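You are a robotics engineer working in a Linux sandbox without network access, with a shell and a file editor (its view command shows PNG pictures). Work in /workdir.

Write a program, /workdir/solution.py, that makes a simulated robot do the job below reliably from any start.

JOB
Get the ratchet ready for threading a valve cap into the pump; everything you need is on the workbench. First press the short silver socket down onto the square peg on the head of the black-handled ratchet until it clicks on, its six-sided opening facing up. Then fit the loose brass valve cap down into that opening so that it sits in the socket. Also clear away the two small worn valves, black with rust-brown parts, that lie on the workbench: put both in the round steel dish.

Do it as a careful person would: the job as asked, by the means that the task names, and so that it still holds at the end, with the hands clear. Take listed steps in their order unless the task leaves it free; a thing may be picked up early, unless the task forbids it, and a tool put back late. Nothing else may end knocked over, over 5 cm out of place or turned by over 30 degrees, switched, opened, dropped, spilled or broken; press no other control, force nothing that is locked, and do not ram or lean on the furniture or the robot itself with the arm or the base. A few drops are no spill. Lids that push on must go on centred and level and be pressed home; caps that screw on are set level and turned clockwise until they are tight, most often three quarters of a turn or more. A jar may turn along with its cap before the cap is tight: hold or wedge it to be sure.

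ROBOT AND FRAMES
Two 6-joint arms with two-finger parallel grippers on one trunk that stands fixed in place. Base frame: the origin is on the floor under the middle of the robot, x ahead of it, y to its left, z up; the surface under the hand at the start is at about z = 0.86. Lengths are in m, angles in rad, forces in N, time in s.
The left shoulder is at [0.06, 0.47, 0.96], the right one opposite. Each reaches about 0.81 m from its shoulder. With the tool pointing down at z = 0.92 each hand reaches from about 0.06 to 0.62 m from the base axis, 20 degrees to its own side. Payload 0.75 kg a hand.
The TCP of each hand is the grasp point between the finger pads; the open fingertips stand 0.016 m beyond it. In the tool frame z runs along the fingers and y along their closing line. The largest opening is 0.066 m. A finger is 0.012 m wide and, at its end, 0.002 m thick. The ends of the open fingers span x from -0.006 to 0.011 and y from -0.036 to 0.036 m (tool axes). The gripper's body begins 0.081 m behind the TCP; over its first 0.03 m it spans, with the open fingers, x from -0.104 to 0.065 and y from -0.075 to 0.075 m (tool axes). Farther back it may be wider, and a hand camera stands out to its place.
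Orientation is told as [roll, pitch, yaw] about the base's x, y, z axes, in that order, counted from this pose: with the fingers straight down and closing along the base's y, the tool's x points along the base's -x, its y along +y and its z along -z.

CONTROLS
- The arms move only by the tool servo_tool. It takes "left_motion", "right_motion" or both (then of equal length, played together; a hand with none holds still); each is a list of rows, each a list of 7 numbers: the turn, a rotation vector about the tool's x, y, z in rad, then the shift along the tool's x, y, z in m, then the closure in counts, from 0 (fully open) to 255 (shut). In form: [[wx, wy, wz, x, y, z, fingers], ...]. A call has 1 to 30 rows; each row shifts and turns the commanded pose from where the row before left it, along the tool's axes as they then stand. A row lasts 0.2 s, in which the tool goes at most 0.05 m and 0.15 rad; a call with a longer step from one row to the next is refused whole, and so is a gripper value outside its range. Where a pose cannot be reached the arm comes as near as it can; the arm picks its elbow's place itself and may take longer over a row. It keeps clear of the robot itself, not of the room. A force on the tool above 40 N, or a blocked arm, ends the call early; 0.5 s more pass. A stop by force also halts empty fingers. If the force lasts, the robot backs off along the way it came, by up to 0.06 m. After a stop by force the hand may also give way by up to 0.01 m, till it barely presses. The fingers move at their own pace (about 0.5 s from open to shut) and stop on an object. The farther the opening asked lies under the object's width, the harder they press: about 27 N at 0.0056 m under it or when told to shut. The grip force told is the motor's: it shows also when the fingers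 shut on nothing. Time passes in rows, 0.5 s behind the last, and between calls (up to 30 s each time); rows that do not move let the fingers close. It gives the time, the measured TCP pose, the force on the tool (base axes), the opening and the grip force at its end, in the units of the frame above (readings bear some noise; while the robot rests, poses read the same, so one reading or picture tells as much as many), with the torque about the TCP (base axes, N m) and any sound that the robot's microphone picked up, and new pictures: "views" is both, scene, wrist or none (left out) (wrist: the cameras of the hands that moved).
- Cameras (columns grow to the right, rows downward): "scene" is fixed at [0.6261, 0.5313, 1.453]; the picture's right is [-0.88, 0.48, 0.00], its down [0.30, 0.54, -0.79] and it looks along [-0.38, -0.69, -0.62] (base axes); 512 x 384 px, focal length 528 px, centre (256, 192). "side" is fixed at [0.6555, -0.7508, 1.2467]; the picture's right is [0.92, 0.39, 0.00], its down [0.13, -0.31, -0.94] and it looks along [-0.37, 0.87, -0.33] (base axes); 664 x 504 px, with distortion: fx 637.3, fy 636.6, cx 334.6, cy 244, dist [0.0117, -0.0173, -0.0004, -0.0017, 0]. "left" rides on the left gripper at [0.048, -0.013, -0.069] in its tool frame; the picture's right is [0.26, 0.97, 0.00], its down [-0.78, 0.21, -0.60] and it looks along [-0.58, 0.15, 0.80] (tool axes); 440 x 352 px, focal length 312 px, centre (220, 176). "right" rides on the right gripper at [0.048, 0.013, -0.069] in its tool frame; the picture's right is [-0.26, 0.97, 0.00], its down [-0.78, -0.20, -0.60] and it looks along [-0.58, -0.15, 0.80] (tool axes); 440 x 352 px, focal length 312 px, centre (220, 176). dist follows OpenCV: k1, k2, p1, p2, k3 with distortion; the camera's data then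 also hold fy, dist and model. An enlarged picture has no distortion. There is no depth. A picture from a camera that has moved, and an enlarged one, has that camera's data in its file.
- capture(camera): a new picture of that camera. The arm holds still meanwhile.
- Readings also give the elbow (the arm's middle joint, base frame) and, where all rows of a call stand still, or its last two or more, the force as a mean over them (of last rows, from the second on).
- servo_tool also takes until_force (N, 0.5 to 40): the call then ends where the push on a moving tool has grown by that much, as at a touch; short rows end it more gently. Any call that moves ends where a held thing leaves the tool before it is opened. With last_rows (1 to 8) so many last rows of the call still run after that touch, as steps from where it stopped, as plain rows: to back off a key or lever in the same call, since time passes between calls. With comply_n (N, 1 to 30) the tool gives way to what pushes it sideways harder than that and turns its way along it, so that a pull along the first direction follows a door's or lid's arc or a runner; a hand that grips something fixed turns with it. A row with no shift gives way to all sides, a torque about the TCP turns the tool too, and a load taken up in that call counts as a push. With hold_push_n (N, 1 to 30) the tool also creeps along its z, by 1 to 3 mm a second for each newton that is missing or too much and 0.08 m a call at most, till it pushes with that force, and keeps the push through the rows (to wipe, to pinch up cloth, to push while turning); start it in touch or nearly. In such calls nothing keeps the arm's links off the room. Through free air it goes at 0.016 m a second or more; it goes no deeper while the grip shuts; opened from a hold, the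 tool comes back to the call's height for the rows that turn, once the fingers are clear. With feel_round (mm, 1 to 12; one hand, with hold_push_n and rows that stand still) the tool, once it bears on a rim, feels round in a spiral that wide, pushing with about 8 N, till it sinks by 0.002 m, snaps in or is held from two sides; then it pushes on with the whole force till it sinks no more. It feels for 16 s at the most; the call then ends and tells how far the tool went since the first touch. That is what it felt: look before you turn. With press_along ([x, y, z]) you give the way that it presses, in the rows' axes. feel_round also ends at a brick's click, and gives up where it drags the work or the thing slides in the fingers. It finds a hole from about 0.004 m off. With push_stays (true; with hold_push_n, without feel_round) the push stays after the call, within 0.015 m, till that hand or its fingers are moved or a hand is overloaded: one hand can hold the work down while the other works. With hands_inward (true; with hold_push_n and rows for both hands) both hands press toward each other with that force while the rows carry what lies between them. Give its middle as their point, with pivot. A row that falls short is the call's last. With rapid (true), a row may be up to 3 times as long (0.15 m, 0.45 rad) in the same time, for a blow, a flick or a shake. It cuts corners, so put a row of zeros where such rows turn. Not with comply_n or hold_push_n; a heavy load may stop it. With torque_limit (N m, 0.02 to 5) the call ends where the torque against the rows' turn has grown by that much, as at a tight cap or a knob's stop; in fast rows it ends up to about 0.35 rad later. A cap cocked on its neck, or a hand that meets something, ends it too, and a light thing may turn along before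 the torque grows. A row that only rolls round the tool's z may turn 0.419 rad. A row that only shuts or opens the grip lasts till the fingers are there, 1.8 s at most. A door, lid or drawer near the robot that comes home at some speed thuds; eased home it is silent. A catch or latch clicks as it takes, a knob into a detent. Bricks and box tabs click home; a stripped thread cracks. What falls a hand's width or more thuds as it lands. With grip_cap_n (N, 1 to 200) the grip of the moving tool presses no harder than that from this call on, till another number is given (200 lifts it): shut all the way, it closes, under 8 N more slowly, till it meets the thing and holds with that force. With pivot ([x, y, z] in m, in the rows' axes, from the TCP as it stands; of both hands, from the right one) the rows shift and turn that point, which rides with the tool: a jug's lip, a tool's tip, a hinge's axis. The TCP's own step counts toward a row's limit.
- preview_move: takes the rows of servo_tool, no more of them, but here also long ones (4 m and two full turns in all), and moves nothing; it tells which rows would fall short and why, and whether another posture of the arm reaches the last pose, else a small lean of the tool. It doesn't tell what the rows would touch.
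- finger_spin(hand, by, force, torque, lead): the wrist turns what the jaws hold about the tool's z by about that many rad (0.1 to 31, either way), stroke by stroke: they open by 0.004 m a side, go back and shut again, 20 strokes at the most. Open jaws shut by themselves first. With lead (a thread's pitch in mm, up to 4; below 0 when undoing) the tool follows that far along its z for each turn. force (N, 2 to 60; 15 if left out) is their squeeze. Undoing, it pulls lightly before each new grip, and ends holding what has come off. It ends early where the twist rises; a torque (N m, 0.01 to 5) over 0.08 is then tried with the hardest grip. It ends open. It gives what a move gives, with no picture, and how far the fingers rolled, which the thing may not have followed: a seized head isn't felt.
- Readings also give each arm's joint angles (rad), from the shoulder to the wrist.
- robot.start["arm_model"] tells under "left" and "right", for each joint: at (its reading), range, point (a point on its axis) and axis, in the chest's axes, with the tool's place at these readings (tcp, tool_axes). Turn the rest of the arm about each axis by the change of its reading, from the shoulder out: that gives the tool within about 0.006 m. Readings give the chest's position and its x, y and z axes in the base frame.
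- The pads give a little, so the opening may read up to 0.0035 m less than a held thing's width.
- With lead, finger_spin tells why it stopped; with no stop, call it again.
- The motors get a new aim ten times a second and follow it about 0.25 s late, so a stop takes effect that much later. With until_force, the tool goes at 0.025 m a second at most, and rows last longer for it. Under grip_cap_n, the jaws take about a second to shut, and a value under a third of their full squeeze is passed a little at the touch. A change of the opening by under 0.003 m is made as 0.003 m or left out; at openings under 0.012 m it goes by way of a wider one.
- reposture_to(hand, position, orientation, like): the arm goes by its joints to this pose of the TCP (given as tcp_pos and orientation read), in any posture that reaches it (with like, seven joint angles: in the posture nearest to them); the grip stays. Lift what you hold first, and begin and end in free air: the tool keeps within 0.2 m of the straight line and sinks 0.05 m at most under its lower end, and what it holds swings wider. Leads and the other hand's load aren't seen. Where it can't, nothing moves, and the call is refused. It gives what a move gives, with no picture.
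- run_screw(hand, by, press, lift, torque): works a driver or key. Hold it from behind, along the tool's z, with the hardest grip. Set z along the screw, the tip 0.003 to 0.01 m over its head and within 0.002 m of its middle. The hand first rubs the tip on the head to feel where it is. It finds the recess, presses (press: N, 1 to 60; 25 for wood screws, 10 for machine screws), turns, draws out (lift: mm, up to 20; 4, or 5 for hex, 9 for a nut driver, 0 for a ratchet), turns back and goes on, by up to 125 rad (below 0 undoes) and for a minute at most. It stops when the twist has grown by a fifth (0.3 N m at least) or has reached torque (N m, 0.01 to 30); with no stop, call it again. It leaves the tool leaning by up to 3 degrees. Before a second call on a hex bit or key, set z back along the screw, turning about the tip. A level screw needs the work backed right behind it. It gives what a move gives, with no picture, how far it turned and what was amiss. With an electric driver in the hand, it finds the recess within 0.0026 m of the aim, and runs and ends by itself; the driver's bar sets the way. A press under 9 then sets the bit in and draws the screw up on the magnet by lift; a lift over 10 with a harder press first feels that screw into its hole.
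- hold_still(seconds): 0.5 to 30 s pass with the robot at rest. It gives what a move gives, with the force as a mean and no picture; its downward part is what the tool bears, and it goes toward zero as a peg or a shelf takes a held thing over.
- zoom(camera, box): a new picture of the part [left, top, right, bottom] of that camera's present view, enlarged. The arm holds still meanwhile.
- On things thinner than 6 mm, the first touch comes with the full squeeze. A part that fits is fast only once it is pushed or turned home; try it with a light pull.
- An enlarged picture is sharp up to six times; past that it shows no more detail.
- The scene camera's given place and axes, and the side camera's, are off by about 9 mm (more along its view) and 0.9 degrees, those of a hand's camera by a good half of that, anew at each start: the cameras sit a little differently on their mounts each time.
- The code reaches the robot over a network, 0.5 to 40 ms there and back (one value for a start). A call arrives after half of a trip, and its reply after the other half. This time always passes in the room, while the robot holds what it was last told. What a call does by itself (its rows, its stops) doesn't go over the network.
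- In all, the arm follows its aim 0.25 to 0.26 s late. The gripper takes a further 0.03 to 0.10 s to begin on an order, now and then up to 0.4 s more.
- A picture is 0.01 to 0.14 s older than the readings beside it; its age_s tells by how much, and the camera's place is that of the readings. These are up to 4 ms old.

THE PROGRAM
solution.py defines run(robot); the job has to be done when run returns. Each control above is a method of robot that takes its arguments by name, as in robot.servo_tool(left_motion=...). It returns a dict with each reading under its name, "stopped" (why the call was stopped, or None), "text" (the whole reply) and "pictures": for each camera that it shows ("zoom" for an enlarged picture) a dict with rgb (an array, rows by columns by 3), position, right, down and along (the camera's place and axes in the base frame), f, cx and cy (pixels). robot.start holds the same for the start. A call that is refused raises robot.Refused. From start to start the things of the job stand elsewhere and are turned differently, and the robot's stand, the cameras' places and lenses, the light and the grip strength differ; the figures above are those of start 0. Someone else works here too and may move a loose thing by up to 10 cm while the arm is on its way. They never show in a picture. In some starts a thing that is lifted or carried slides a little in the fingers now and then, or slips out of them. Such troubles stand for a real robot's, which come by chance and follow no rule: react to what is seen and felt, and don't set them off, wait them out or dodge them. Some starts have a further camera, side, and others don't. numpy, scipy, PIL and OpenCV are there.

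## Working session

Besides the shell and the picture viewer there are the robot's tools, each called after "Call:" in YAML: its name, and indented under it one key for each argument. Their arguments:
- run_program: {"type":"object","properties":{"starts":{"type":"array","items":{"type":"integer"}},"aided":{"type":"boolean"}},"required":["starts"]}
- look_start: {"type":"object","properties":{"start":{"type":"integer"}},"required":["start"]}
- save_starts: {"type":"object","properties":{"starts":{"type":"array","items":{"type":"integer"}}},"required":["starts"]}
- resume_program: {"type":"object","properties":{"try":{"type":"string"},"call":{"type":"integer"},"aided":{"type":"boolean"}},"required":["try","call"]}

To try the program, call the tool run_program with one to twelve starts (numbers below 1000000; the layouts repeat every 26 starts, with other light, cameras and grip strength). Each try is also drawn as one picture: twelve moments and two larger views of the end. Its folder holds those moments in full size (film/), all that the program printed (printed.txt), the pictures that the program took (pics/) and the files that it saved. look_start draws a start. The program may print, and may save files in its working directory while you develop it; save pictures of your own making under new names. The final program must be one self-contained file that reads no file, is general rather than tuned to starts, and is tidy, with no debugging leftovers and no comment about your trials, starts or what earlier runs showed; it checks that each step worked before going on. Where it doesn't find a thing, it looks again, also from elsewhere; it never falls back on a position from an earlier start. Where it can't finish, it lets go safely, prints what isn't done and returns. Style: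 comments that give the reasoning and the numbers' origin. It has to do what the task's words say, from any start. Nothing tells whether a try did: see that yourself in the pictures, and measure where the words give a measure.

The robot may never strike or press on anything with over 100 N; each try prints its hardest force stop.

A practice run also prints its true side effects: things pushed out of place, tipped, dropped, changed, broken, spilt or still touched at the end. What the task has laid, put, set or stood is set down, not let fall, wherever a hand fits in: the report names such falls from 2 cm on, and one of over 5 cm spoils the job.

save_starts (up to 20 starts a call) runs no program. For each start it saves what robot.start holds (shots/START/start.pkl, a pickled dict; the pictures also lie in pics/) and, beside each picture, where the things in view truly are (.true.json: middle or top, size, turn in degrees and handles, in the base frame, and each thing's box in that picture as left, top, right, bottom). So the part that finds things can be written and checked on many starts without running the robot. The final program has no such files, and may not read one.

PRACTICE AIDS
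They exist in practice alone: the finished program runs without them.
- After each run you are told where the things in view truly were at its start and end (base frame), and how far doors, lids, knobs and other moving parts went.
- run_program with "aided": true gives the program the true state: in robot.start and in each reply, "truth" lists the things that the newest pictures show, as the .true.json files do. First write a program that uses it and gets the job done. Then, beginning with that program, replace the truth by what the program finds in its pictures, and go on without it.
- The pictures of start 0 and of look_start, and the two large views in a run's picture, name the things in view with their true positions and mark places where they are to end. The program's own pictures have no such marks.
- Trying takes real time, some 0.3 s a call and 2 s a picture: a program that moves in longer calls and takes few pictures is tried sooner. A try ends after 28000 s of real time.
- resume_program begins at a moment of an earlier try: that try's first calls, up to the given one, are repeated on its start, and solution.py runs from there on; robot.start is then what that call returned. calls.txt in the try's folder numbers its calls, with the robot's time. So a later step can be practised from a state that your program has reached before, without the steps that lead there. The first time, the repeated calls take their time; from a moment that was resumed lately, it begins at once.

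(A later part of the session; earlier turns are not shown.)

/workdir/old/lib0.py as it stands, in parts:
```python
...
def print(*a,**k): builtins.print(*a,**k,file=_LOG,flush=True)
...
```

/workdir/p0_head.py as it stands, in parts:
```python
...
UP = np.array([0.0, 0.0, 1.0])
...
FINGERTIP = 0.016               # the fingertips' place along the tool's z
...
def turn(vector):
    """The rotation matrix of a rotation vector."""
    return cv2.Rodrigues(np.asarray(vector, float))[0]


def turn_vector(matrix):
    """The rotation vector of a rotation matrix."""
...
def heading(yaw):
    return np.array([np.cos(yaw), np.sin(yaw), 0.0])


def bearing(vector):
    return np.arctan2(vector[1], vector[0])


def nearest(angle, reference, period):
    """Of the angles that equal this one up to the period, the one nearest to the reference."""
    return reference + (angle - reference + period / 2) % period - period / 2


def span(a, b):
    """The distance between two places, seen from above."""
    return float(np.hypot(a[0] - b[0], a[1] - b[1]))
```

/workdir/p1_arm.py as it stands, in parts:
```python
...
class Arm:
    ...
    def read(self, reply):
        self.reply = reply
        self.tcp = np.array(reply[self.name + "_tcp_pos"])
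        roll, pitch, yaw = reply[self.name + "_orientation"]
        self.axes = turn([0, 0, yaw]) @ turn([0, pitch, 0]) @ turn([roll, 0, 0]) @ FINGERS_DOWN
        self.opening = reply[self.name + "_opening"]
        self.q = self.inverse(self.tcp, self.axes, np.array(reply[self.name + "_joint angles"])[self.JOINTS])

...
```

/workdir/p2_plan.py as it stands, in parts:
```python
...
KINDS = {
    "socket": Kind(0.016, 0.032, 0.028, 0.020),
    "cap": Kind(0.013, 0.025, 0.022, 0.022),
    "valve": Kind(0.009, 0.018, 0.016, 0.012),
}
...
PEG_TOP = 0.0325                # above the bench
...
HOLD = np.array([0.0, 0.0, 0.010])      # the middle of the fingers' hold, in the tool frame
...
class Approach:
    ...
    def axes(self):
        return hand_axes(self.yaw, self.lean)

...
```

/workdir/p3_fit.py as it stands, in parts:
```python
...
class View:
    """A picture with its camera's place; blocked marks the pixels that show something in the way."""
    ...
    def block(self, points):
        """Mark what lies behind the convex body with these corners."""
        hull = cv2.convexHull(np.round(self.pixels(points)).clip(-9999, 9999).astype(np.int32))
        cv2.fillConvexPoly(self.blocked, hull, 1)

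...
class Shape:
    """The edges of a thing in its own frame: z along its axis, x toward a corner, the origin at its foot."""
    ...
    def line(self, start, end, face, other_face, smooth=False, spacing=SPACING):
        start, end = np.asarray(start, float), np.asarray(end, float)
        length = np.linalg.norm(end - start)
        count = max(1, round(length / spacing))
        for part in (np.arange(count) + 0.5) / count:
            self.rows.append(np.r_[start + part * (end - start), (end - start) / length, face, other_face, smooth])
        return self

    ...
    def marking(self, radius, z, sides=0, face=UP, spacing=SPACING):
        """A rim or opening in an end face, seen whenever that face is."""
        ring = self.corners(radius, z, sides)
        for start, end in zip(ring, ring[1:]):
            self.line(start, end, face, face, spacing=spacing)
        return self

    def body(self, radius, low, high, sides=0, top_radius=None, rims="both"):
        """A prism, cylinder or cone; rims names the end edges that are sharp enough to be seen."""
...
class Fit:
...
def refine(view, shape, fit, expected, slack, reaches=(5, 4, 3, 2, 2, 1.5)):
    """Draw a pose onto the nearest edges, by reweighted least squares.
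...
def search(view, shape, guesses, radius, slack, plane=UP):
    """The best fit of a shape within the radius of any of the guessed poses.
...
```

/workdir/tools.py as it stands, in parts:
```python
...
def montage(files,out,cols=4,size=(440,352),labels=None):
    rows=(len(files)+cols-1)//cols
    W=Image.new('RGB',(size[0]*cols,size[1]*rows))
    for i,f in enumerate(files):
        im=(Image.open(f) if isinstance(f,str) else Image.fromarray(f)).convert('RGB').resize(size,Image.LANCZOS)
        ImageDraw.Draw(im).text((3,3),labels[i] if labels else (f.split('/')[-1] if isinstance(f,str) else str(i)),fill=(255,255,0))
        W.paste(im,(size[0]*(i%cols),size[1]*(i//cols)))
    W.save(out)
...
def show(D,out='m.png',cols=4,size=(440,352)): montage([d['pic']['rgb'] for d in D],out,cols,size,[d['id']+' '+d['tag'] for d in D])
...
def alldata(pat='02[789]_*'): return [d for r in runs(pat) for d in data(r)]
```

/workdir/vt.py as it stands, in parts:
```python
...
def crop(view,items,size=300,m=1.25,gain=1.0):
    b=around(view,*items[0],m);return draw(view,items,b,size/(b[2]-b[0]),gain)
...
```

View /workdir/m.png

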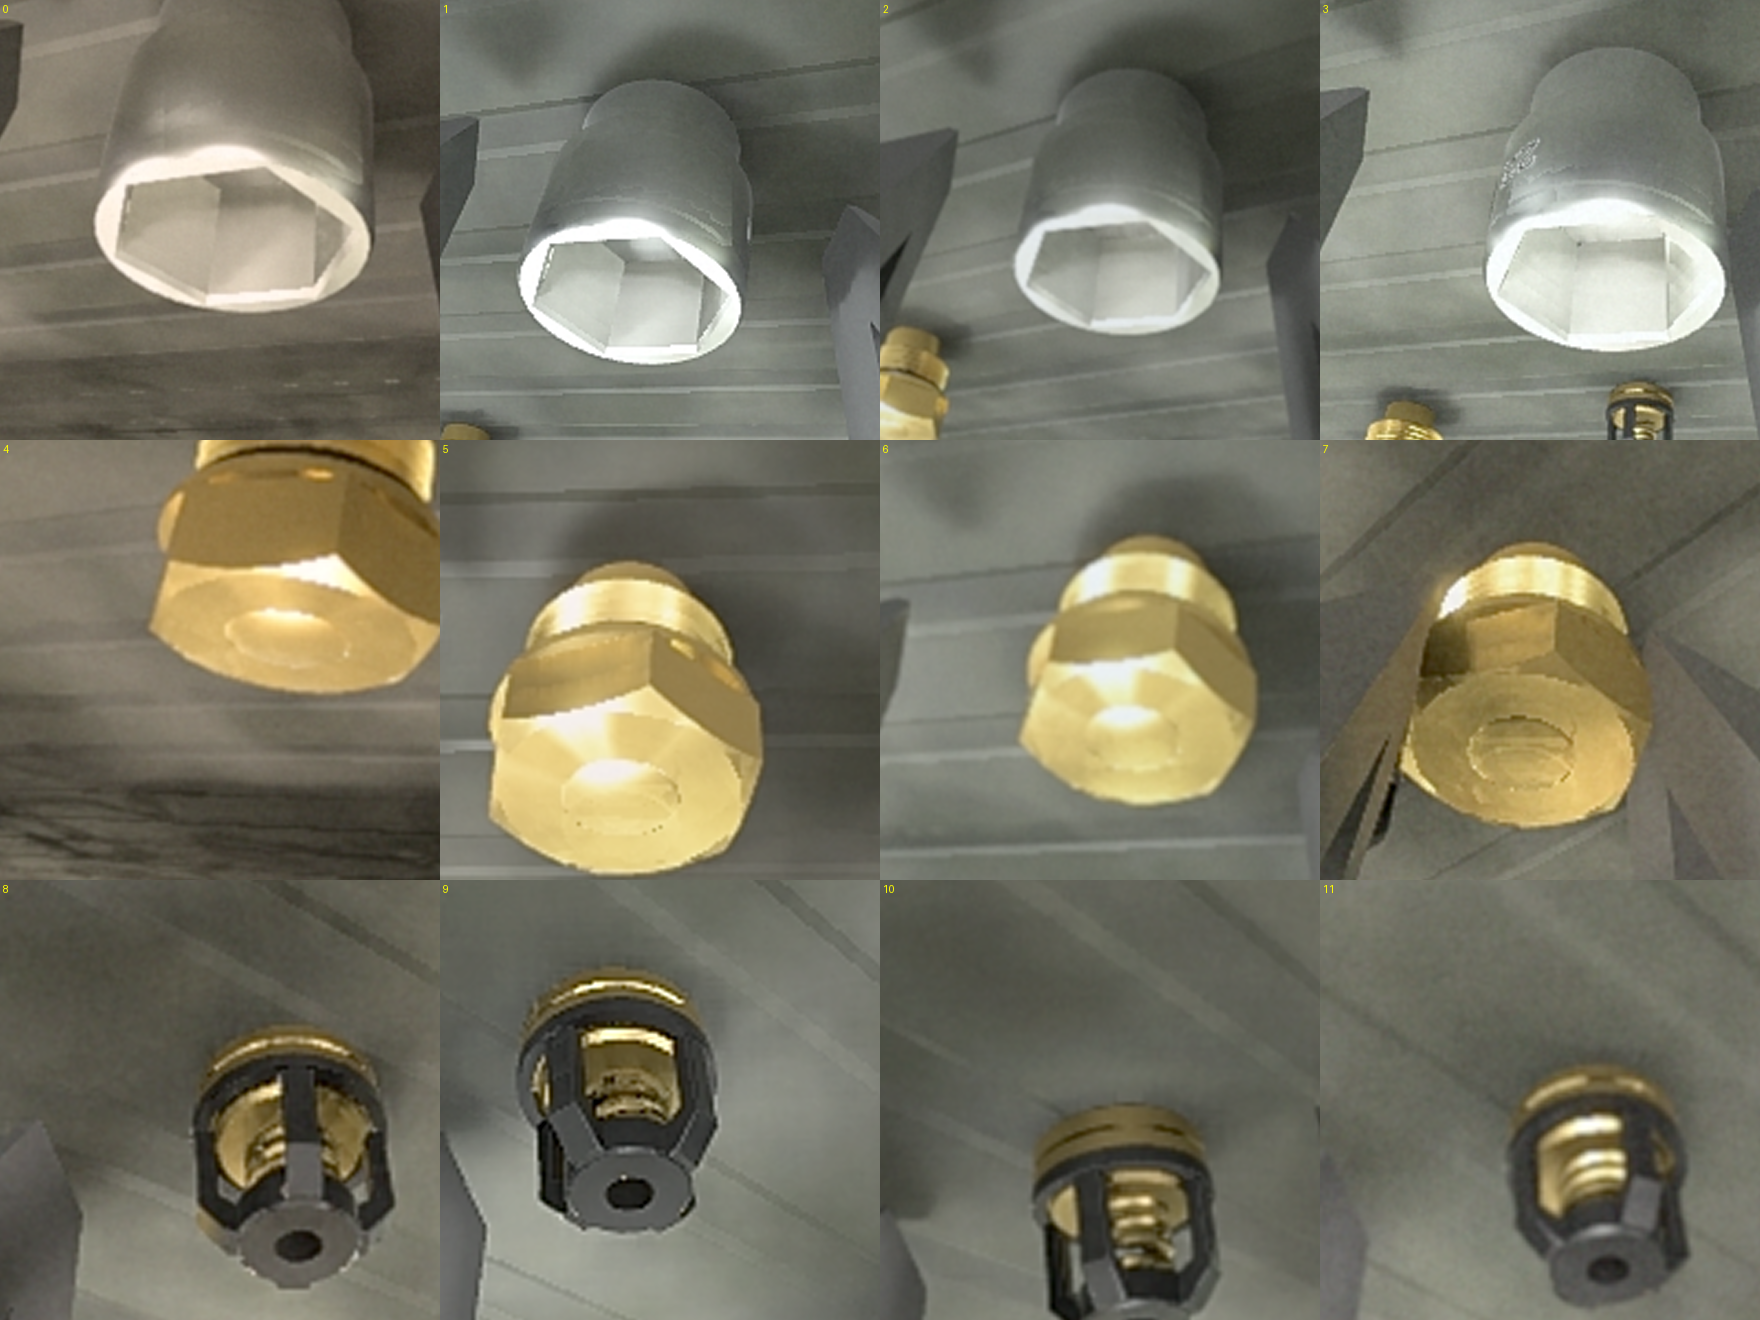

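```bash
cd /workdir && cat > sh.py <<'E'
# parametric shapes for tuning (mm)
def finger_shape(w):
    S=Shape()
    for s in (-1,1):
        def at(x,back,out=0.0): return np.array([x,s*(w/2+0.0967*back+out),FINGERTIP-back])
        for a,b,sp in [(at(-.004,0),at(.004,0),.0008),
                       (at(-.005-.35*.001,.001),at(-.005-.35*.035,.035),.002),
                       (at(.005+.199*.01,.01),at(.005+.199*.028,.028),.002),
                       (at(.005+.199*.001,.001,.0017+.34*.001),at(.005+.199*.018,.018,.0017+.34*.018),.0015),
                       (at(-.0011+.195*.001,.0188),at(-.0011+.195*.016,.0338),.0012),
                       (at(-.0011-.351*.001,.0188),at(-.0011-.351*.016,.0338),.0012)]:
            S.line(a,b,-UP,-UP,spacing=sp)
    return S
def finger_corners(w,s):
    return np.array([[x,s*(w/2+0.0967*b+o),FINGERTIP-b] for b in (0,0.052) for x in (-.005-.35*b,.005+.2*b) for o in (0,.0017+.34*b)])
PS=dict(r1=12,z1=9,z2=13,r2=14.3,z3=31.3,rt=14.0,hx=12.9,hi=12.8)
def socket_shape(P=PS):
    p={k:v/1e3 for k,v in P.items()};S=Shape()
    S.body(p['r1'],0,p['z1'],rims='lower').body(p['r1'],p['z1'],p['z2'],top_radius=p['r2'],rims='none').body(p['r2'],p['z2'],0.026,rims='none')
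    S.marking(p['rt'],0.032).marking(p['hx'],0.032,6,spacing=0.001)
    for k in range(6):
        c=heading(k*np.pi/3);S.line(c*p['hi']+0.0265*UP,c*p['hi']+0.0305*UP,-heading((k+.5)*np.pi/3),-heading((k-.5)*np.pi/3),spacing=0.001)
    return S
PC=dict(r0=6,z0=6.5,r1=9.5,z1=14,rf=11.8,zf0=15,zf1=16.5,hx=12.7,zh=23.3,rt=10.4,rc=4.7,zm=24.5)
def cap_shape(P=PC):
    p={k:v/1e3 for k,v in P.items()};S=Shape()
    S.body(p['r0'],0,p['z0'],rims='lower').body(p['r1'],p['z0'],p['z1'],rims='lower').body(p['rf'],p['zf0'],p['zf1'],rims='lower').body(p['hx'],p['zf1'],p['zh'],6,rims='none')
    S.marking(p['rt'],0.025).marking(p['rc'],0.025,spacing=0.003)
    for k in range(6):
        f=heading((k+.5)*np.pi/3);mid=f*p['hx']*np.cos(np.pi/6)+p['zm']*UP
        for j in (k,k+1): S.line(heading(j*np.pi/3)*p['hx']+p['zh']*UP,mid,f,UP+0.7*f,spacing=0.001)
    return S
PV=dict(r0=7.5,z0=4,r1=7.7,z1=6,rt=4.4,rh=1.7,r2=7.5,z2=13)
def valve_shape(P=PV):
    p={k:v/1e3 for k,v in P.items()};S=Shape()
    S.body(p['r0'],0,p['z0'],rims='lower').body(p['r1'],p['z0'],p['z1'],rims='lower')
    S.body(p['r2'],p['z1'],p['z2'],rims='none').body(p['r2'],p['z2'],0.018,top_radius=p['rt'],rims='none')
    S.marking(p['rt'],0.018).marking(p['rh'],0.018)
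    return S
PP=dict(a=9.5,z0=22.0,rd=11)
def peg_shape(P=PP):
    p={k:v/1e3 for k,v in P.items()};S=Shape();S.SPACING=0.001
    S.body(p['a']/2**.5,p['z0'],PEG_TOP,4).marking(p['rd'],p['z0'])
    return S
MOUNTS=pickle.load(open('mounts.pkl','rb'))
def view_of(d,block=True):
    x=MOUNTS[d['id'].split('#')[0].replace('s','_start')+d['arm']];R=d['axes']@turn(x[3:])@d['axes'].T
    p=dict(d['pic']);p['position']=d['tcp']+R.T@(p['position']-d['tcp']-d['axes']@x[:3])
    for k in ('right','down','along'):p[k]=R.T@p[k]
    v=View(p)
    if block:
        for s in (-1,1): v.block(finger_corners(d['opening'],s)@d['axes'].T+d['tcp'])
    return v
NM={'socket':'wrench socket','cap':'brass valve cap','valve':'worn valve','dish':'steel parts dish','peg':'ratchet wrench drive'}
def true_of(d,kind,near=None):
    l=[t for t in d['truth'] if t['name']==NM[kind]]
    if not l: return None
    return min(l,key=lambda t:span(t['centre'],d['tcp'] if near is None else near))
STAND=[.02,.02,.005,.06,.06,.3]
E
cat > t_s.py <<'E'
import sys,time
exec(open('vt.py').read());exec(open('sh.py').read())
D=alldata();kind=sys.argv[1];tags=sys.argv[2].split(',')
S={'socket':socket_shape,'cap':cap_shape,'valve':valve_shape}[kind]();H=KINDS[kind].height
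ims=[];lab=[];t0=time.time()
for d in D:
    if d['tag'] not in tags: continue
    t=true_of(d,kind)
    if t is None or span(t['centre'],d['tcp'])>0.04: continue
    v=view_of(d);foot=np.array(t['centre'])-H/2*UP
    f=search(v,S,[Fit(turn([0,0,y]),foot+z*UP) for y in (np.radians([0,15,30,45]) if kind!='valve' else [0]) for z in (-.008,0,.008)],0.02,STAND)
    ims.append(crop(v,[(S,f)],220,gain=1.3));lab.append('%s %.2f y%.0f t%.0f\n%s'%(d['id'],f.score,np.degrees(nearest(bearing(f.axes[:,0])-np.radians(t['yaw']),0,np.pi/3)),np.degrees(np.arccos(f.axes[2,2])),((f.foot-foot)*1e3).round()))
print((time.time()-t0)/len(ims))
montage(ims[:40],'m.png',8,(220,220),lab)
E
python t_s.py socket hover_socket,around_socket,seated
```

```text
0.20299429893493653
```

View /workdir/m.png

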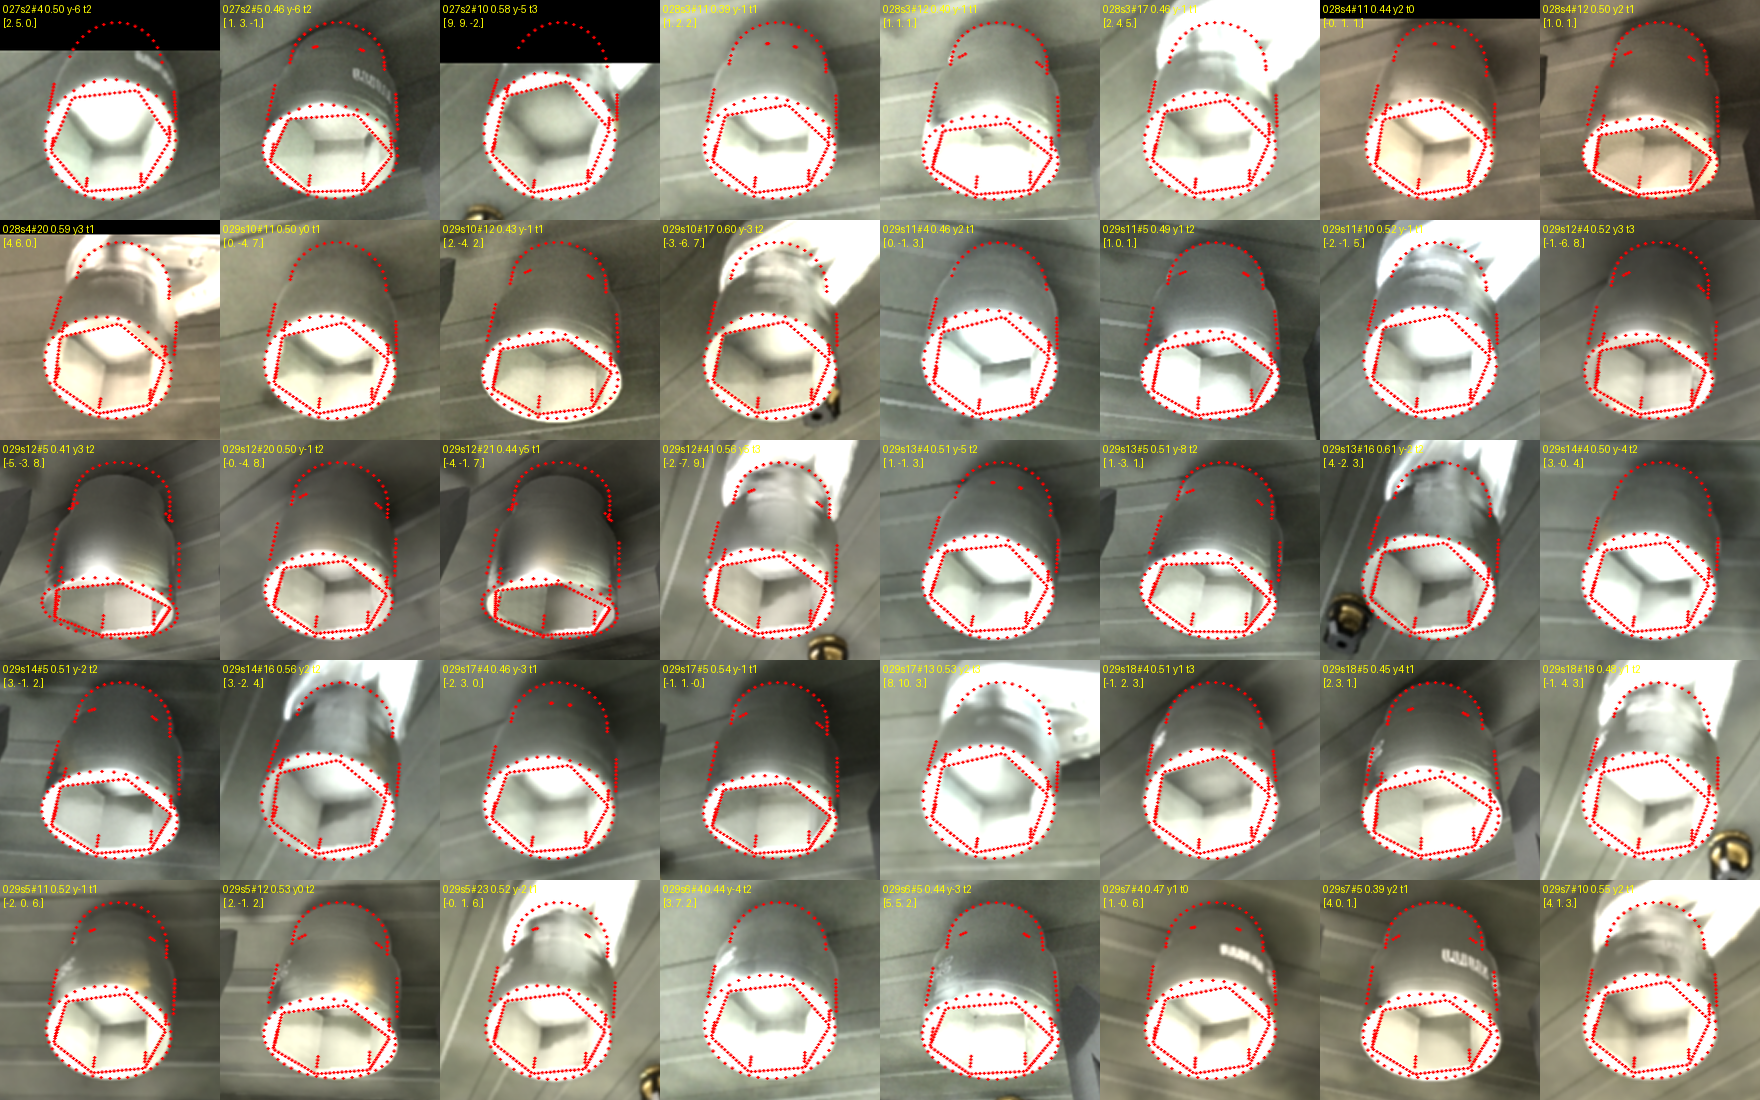

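```bash
cd /workdir && cat > t_tune.py <<'E'
import sys,time
exec(open('vt.py').read());exec(open('sh.py').read())
D=alldata();kind=sys.argv[1];tags=sys.argv[2].split(',')
mk,P={'socket':(socket_shape,PS),'cap':(cap_shape,PC),'valve':(valve_shape,PV)}[kind];S=mk(P);H=KINDS[kind].height
L=[]
for d in D:
    if d['tag'] not in tags: continue
    t=true_of(d,kind)
    if t is None or span(t['centre'],d['tcp'])>0.04 or t['tilt']>3: continue
    v=view_of(d);foot=np.array(t['centre'])-H/2*UP
    f=search(v,S,[Fit(turn([0,0,y]),foot+z*UP) for y in (np.radians([0,15,30,45]) if kind!='valve' else [0]) for z in (-.008,0,.008)],0.02,STAND)
    L.append([d,v,f,Fit(turn([0,0,bearing(f.axes[:,0])]),foot),t])
L=L[:44]
SL=[.02,.02,.01,.06,.06,.3]
def ev(P,keep=False):
    S=mk(P);fs=[refine(v,S,f,e,SL,(2,2,1.5)) for d,v,f,e,t in L]
    if keep:
        for l,f in zip(L,fs): l[2]=f
    return np.mean([f.score for f in fs])
for step in (0.6,0.6,0.3,0.3,0.15):
    best=ev(P,True);best=ev(P)
    for k in P:
        for s in (1,-1):
            moved=False
            while True:
                Q=dict(P);Q[k]=round(P[k]+s*step,2);e=ev(Q)
                if e>best+0.0005: best,P,moved=e,Q,True
                else:break
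            if moved:break
    print(step,round(best,3),P,flush=True)
S=mk(P);ims=[];lab=[];E={}
for d,v,f,e,t in L:
    f=refine(v,S,f,e,SL);E.setdefault(d['tag'],[]).append((f.foot-e.foot)*1e3)
    ims.append(crop(v,[(S,f)],220,gain=1.3));lab.append('%s %.2f y%.0f t%.0f\n%s'%(d['id'],f.score,np.degrees(nearest(bearing(f.axes[:,0])-np.radians(t['yaw']),0,np.pi/3)),np.degrees(np.arccos(f.axes[2,2])),((f.foot-e.foot)*1e3).round()))
for k in E:print(k,np.mean(E[k],0),np.std(E[k],0))
montage(ims[:24],'m_%s.png'%kind,8,(220,220),lab)
E
export OMP_NUM_THREADS=1; (python t_tune.py socket hover_socket,around_socket > a.txt &  python t_tune.py cap hover_cap,around_cap > b.txt; python t_tune.py valve hover_valve,around_valve > c.txt; wait); cat a.txt b.txt c.txt; python -c "
from PIL import Image
W=Image.new('RGB',(1760,440*3))
for i,k in enumerate(('socket','cap','valve')): W.paste(Image.open('m_%s.png'%k).crop((0,0,1760,440)),(0,440*i))
W.save('m.png')"
```

```text
0.6 0.495 {'r1': 11.4, 'z1': 10.2, 'z2': 11.8, 'r2': 14.3, 'z3': 31.3, 'rt': 14.0, 'hx': 12.9, 'hi': 12.8}
0.6 0.505 {'r1': 10.8, 'z1': 10.2, 'z2': 10.0, 'r2': 14.3, 'z3': 31.3, 'rt': 14.0, 'hx': 12.9, 'hi': 12.8}
0.3 0.519 {'r1': 10.8, 'z1': 10.2, 'z2': 10.0, 'r2': 14.3, 'z3': 31.3, 'rt': 13.7, 'hx': 12.9, 'hi': 12.8}
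0.3 0.523 {'r1': 10.8, 'z1': 10.2, 'z2': 10.0, 'r2': 14.3, 'z3': 31.3, 'rt': 13.7, 'hx': 12.9, 'hi': 12.8}
0.15 0.525 {'r1': 10.8, 'z1': 10.2, 'z2': 10.0, 'r2': 14.3, 'z3': 31.3, 'rt': 13.7, 'hx': 12.9, 'hi': 12.8}
hover_socket [-0.86  0.77  5.58] [1.66 4.13 2.46]
around_socket [-0.14  0.37  3.28] [1.58 3.32 2.04]
0.6 0.621 {'r0': 6.6, 'z0': 5.9, 'r1': 9.5, 'z1': 14, 'rf': 11.8, 'zf0': 15, 'zf1': 16.5, 'hx': 12.7, 'zh': 23.9, 'rt': 11.0, 'rc': 5.3, 'zm': 25.1}
0.6 0.637 {'r0': 6.6, 'z0': 6.5, 'r1': 9.5, 'z1': 14, 'rf': 11.8, 'zf0': 15.6, 'zf1': 17.1, 'hx': 12.7, 'zh': 23.9, 'rt': 11.0, 'rc': 5.3, 'zm': 25.1}
0.3 0.658 {'r0': 6.3, 'z0': 6.8, 'r1': 9.8, 'z1': 14.3, 'rf': 12.1, 'zf0': 15.9, 'zf1': 17.1, 'hx': 12.7, 'zh': 23.9, 'rt': 11.3, 'rc': 5.3, 'zm': 25.1}
0.3 0.662 {'r0': 6.3, 'z0': 7.1, 'r1': 9.8, 'z1': 14.3, 'rf': 12.1, 'zf0': 15.9, 'zf1': 17.1, 'hx': 12.7, 'zh': 24.2, 'rt': 11.3, 'rc': 5.0, 'zm': 25.1}
0.15 0.667 {'r0': 6.3, 'z0': 7.1, 'r1': 9.95, 'z1': 14.3, 'rf': 12.1, 'zf0': 15.9, 'zf1': 17.1, 'hx': 12.7, 'zh': 24.2, 'rt': 11.3, 'rc': 5.15, 'zm': 25.1}
around_cap [ 1.89  0.08 -0.01] [2.21 4.5  1.65]
hover_cap [1.79 0.47 0.26] [1.23 5.06 1.99]
0.6 0.675 {'r0': 4.5, 'z0': 4, 'r1': 7.7, 'z1': 6, 'rt': 4.4, 'rh': 1.7, 'r2': 7.5, 'z2': 13}
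0.6 0.679 {'r0': 2.7, 'z0': 4, 'r1': 7.7, 'z1': 6, 'rt': 4.4, 'rh': 1.7, 'r2': 7.5, 'z2': 13}
0.3 0.684 {'r0': 2.7, 'z0': 4, 'r1': 7.7, 'z1': 6, 'rt': 4.7, 'rh': 1.7, 'r2': 7.5, 'z2': 12.7}
0.3 0.685 {'r0': 2.7, 'z0': 4, 'r1': 7.7, 'z1': 6, 'rt': 4.7, 'rh': 1.7, 'r2': 7.5, 'z2': 12.7}
0.15 0.688 {'r0': 2.7, 'z0': 4, 'r1': 7.85, 'z1': 6, 'rt': 4.7, 'rh': 1.7, 'r2': 7.65, 'z2': 12.7}
hover_valve [0.72 0.6  1.83] [2.05 4.74 2.59]
around_valve [0.46 0.84 1.3 ] [3.52 3.98 3.3 ]
```

View /workdir/m.png

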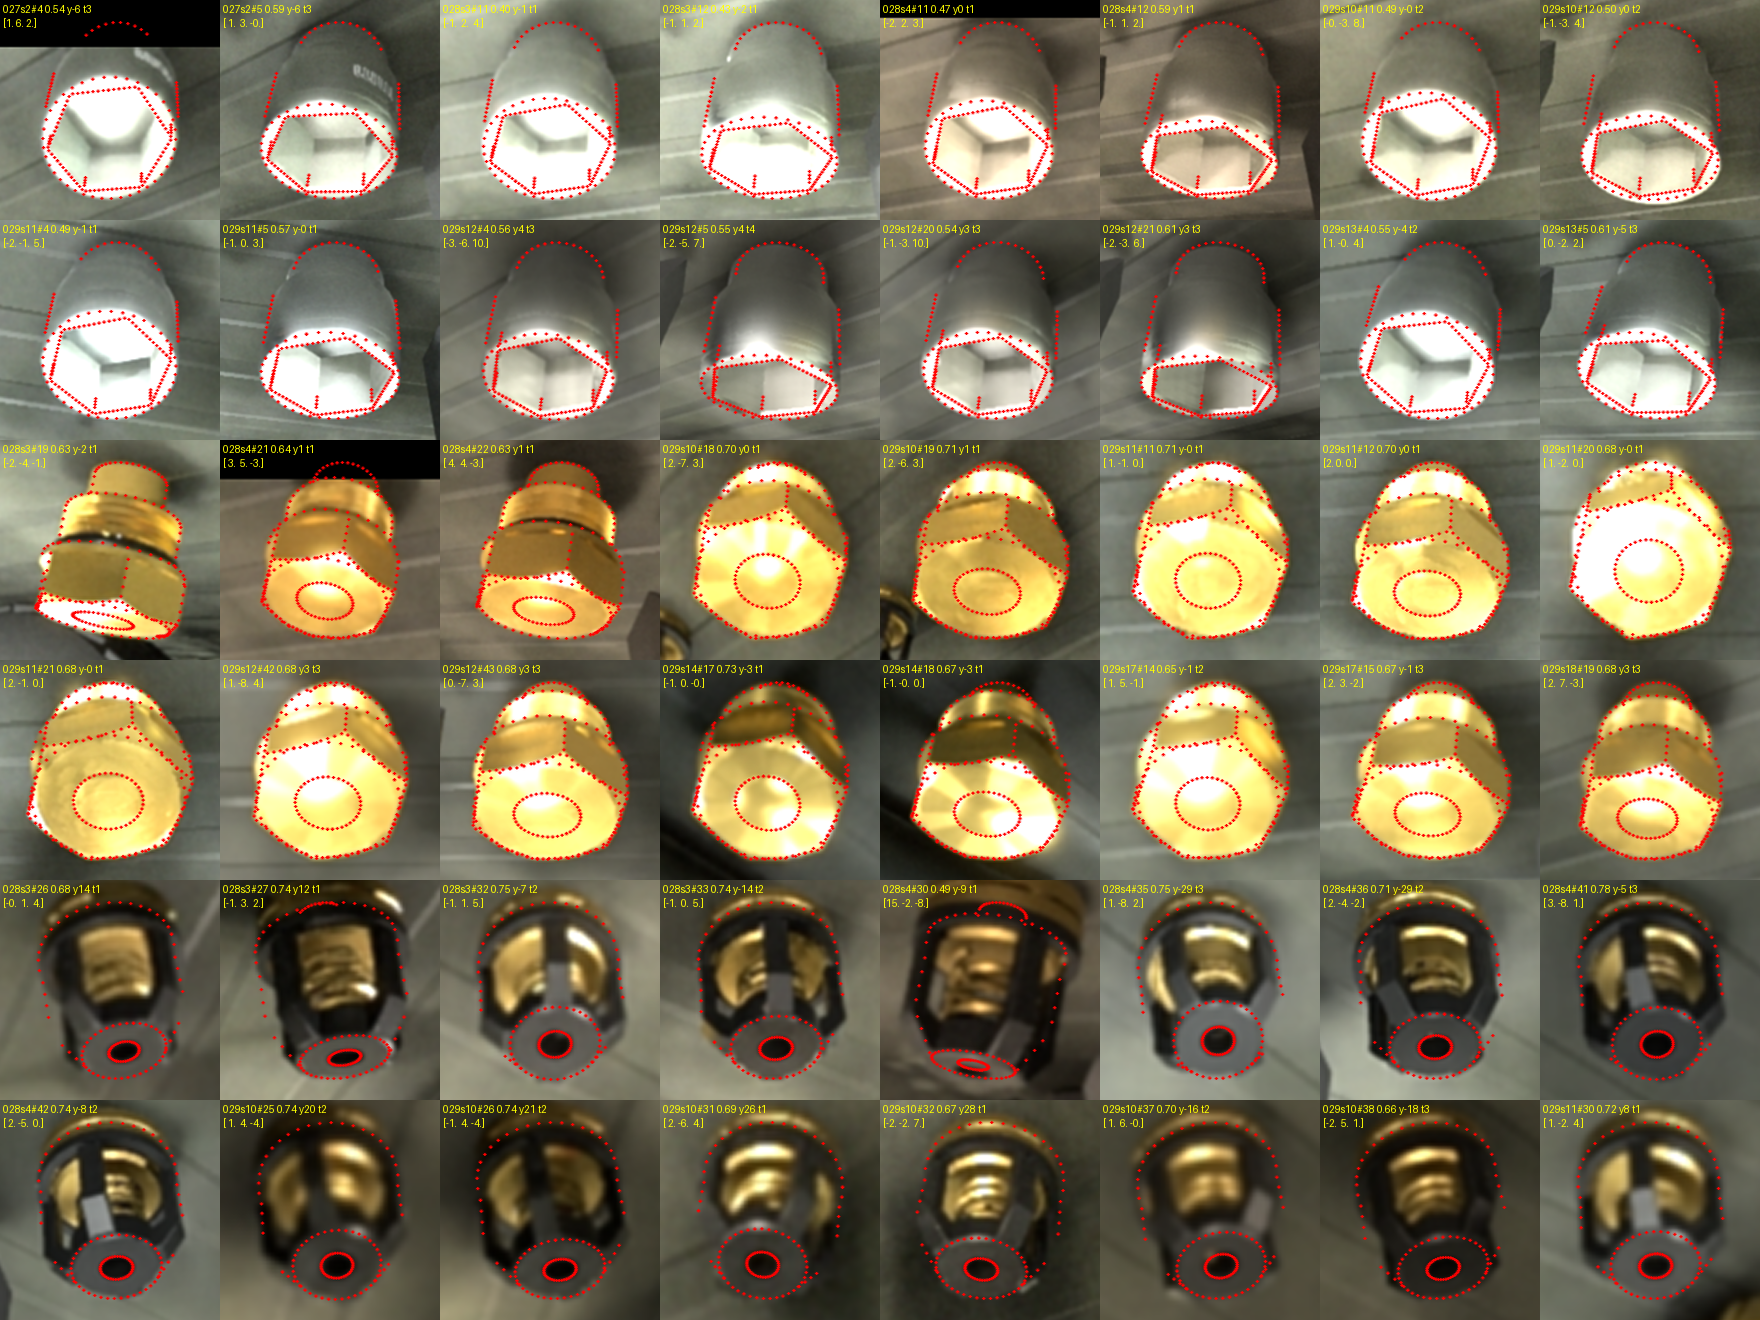

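```bash
cd /workdir && python - <<'E'
s=open('sh.py').read()
a=s.index('PS=dict');b=s.index('PC=dict')
s=s[:a]+'''PS=dict(r1=11.5,z1=8,z2=12,r2=14.9,rt=14.3,hx=13.5,hi=13.0,zc=31)
def socket_shape(P=PS):
    p={k:v/1e3 for k,v in P.items()};S=Shape()
    S.body(p['r1'],0,0.008,rims='lower').body(p['r2'],0.012,0.027,rims='none')
    S.marking(p['rt'],0.032).marking(p['hx'],0.032,6,spacing=0.001)
    for k in range(6):
        c=heading(k*np.pi/3);f=-heading((k+.5)*np.pi/3);S.line(c*p['hi']+0.027*UP,c*p['hi']+p['zc']*UP,f,-heading((k-.5)*np.pi/3),spacing=0.001)
        S.line(c*p['hi']+p['zc']*UP,heading((k+1)*np.pi/3)*p['hi']+p['zc']*UP,f,f)
    return S
'''+s[b:]
s=s.replace("PC=dict(r0=6,z0=6.5,r1=9.5,z1=14,rf=11.8,zf0=15,zf1=16.5,hx=12.7,zh=23.3,rt=10.4,rc=4.7,zm=24.5)","PC={'r0': 6.3, 'z0': 7.0, 'r1': 9.9, 'z1': 14.3, 'rf': 12.1, 'zf0': 15.9, 'zf1': 17.1, 'hx': 12.7, 'zh': 24.1, 'rt': 11.2, 'rc': 5.1, 'zm': 25.0}")
a=s.index('PV=dict');b=s.index('PP=dict')
s=s[:a]+'''PV=dict(z0=4,r1=7.8,z1=6,rt=4.7,rh=1.7,r2=7.5,z2=13,w=1.2)
def valve_shape(P=PV):
    p={k:v/1e3 for k,v in P.items()};S=Shape()
    S.body(0.0075,0,p['z0'],rims='lower').body(p['r1'],p['z0'],p['z1'],rims='lower')
    S.marking(p['rt'],0.018).marking(p['rh'],0.018,spacing=0.002)
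    for k in range(4):
        o,t=heading(k*np.pi/2),heading((k+1)*np.pi/2)
        for s in (-1,1):
            e=t*s*p['w'];S.line(o*p['r2']+e+p['z1']*UP,o*p['r2']+e+p['z2']*UP,o,o+s*t*.5,spacing=0.001);S.line(o*p['r2']+e+p['z2']*UP,o*p['rt']+e+0.0175*UP,o+.6*UP,o+.6*UP,spacing=0.001)
    return S
'''+s[b:]
open('sh.py','w').write(s)
s=open('t_tune.py').read()
s=s.replace("if kind!='valve' else [0])","if kind!='valve' else np.radians([0,15,30,45,60,75]))").replace("SL=[.02,.02,.01,","SL=[.02,.02,.0015,").replace("0,np.pi/3)),np.deg","0,np.pi/(2 if kind=='valve' else 3))),np.deg").replace("f=refine(v,S,f,e,SL);","f=refine(v,S,f,e,[.02,.02,.01,.06,.06,.3]);")
open('t_tune.py','w').write(s)
E
export OMP_NUM_THREADS=1; (python t_tune.py socket hover_socket,around_socket > a.txt &   python t_tune.py valve hover_valve,around_valve > c.txt; wait); tail -n3 a.txt c.txt; cat > t_a.py <<'E'
exec(open('vt.py').read())
D=alldata()
W=Image.new('RGB',(1760,440*2+352))
for i,k in enumerate(('socket','valve')): W.paste(Image.open('m_%s.png'%k).crop((0,0,1760,440)),(0,440*i))
L=[d for d in D if d['tag'].startswith('lying')]
i=D.index(L[[d['tag'] for d in L].index('lying_socket')]) if 0 else [k for k,d in enumerate(D) if d['tag']=='lying_socket'][0]
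show(L+[D[i-2]],'m2.png');W.paste(Image.open('m2.png'),(0,880));W.save('m.png')
print([t for t in D[i]['truth'] if 'socket' in t['name']])
E
python t_a.py
```

```text
==> a.txt <==
0.15 0.513 {'r1': 12.55, 'z1': 8, 'z2': 12, 'r2': 15.2, 'rt': 14.6, 'hx': 13.8, 'hi': 13.3, 'zc': 31}
hover_socket [ 3.58 -0.94  0.31] [1.68 4.56 2.59]
around_socket [ 3.56 -0.85  0.42] [1.61 3.7  2.31]

==> c.txt <==
0.15 0.665 {'z0': 3.25, 'r1': 8.1, 'z1': 8.4, 'rt': 5.0, 'rh': 1.7, 'r2': 7.8, 'z2': 14.8, 'w': 1.35}
hover_valve [ 1.83  1.7  -0.34] [2.27 4.83 2.22]
around_valve [ 1.3   2.26 -0.32] [1.85 4.18 1.89]
[{'name': 'wrench socket', 'centre': [0.33, -0.043, 0.874], 'size': [0.032, 0.029, 0.032], 'yaw': -8.0, 'tilt': 90, 'foot_top_z': [0.853, 0.896]}]
```

View /workdir/m.png

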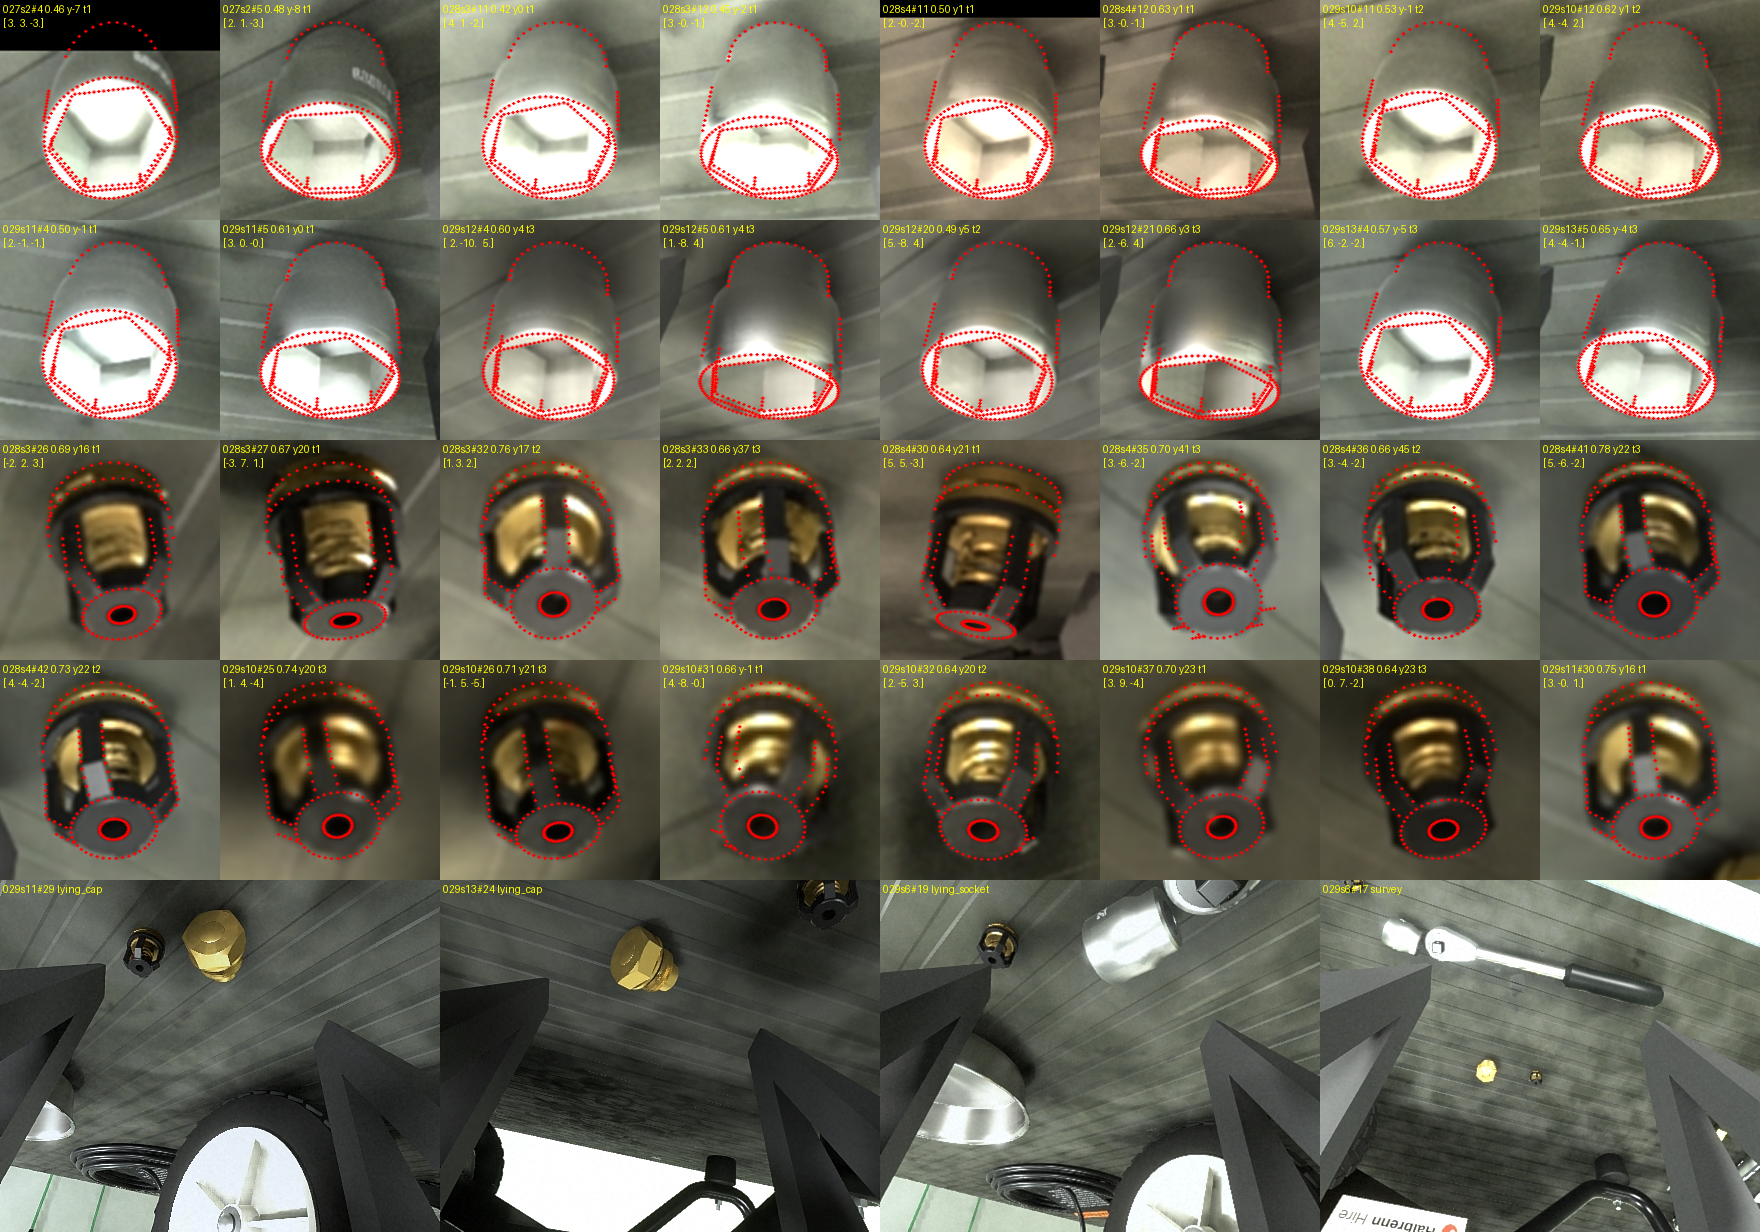

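```bash
cd /workdir && python - <<'E'
s=open('sh.py').read()
s=s.replace("PS=dict(r1=11.5,z1=8,z2=12,r2=14.9,rt=14.3,hx=13.5,hi=13.0,zc=31)","PS=dict(r1=12.2,r2=15.0,rt=14.4,hx=13.6,hi=13.1,zc=31)")
s=s.replace("for k in range(4):\n        o,t=heading(k*np.pi/2),heading((k+1)*np.pi/2)","for k in range(5):\n        o,t=heading(k*np.pi*.4),heading(k*np.pi*.4+np.pi/2)")
open('sh.py','w').write(s)
s=open('t_tune.py').read()
s=s.replace("[0,15,30,45,60,75]","[0,12,24,36,48,60]").replace("(2 if kind","(2.5 if kind")
open('t_tune.py','w').write(s)
E
export OMP_NUM_THREADS=1; python t_tune.py valve hover_valve,around_valve | tail -n3 &
cat > t_h.py <<'E'
import sys,time
exec(open('vt.py').read());exec(open('sh.py').read())
D=alldata();kind=sys.argv[1];tags=sys.argv[2].split(',')
S={'socket':socket_shape,'cap':cap_shape,'valve':valve_shape}[kind]();H=KINDS[kind].height;G=KINDS[kind].grip_height
ims=[];lab=[];t0=time.time()
for d in D:
    if d['tag']=='held_'+kind: A0=d['axes']
    if d['tag'] not in tags: continue
    t=true_of(d,kind)
    if t is None or span(t['centre'],d['tcp'])>0.04: continue
    v=view_of(d);A=d['axes'];hold=d['tcp']+A@HOLD
    B=A@A0.T@turn([0,0,bearing(A0[:,1])-np.pi/2]);G_=[]
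    for p in np.radians([-30,-15,0,15,30]):
        R=turn(A[:,1]*p)@B;G_.append(Fit(R,hold-G*R[:,2]))
    f=search(v,S,G_,0.008,[.004,.004,.004,.15,.15,.15],A[:,1]*0+v.axes[2])
    c=A.T@(f.foot+G*f.axes[:,2]-hold);r=np.degrees(turn_vector(A.T@f.axes@B.T@A))
    ims.append(crop(v,[(S,f)],220,gain=1.3));lab.append('%s %.2f t%.0f/%d\n%s %s'%(d['id'],f.score,np.degrees(np.arccos(f.axes[2,2])),t['tilt'],(c*1e3).round(1),r.round()))
print((time.time()-t0)/len(ims),len(ims))
k=int(sys.argv[3]) if len(sys.argv)>3 else 1
montage(ims[::k][:32],'m_%s_h.png'%kind,8,(220,220),lab[::k])
E
python t_h.py socket look_peg,after_try 3; python t_h.py cap held_cap,look_socket,over_socket 2; wait;python -c "
from PIL import Image
W=Image.new('RGB',(1760,220*6))
W.paste(Image.open('m_valve.png').crop((0,0,1760,220)),(0,0));W.paste(Image.open('m_socket_h.png').crop((0,0,1760,660)),(0,220));W.paste(Image.open('m_cap_h.png').crop((0,0,1760,440)),(0,880))
W.save('m.png')"
```

```text
0.06794409116109212 75
0.06614226500193278 30
0.15 0.639 {'z0': 3.1, 'r1': 8.1, 'z1': 8.1, 'rt': 4.7, 'rh': 1.7, 'r2': 7.65, 'z2': 14.2, 'w': 1.35}
hover_valve [ 1.87  1.87 -0.58] [2.28 4.96 1.72]
around_valve [ 1.3   1.94 -0.23] [2.   4.16 1.23]
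```

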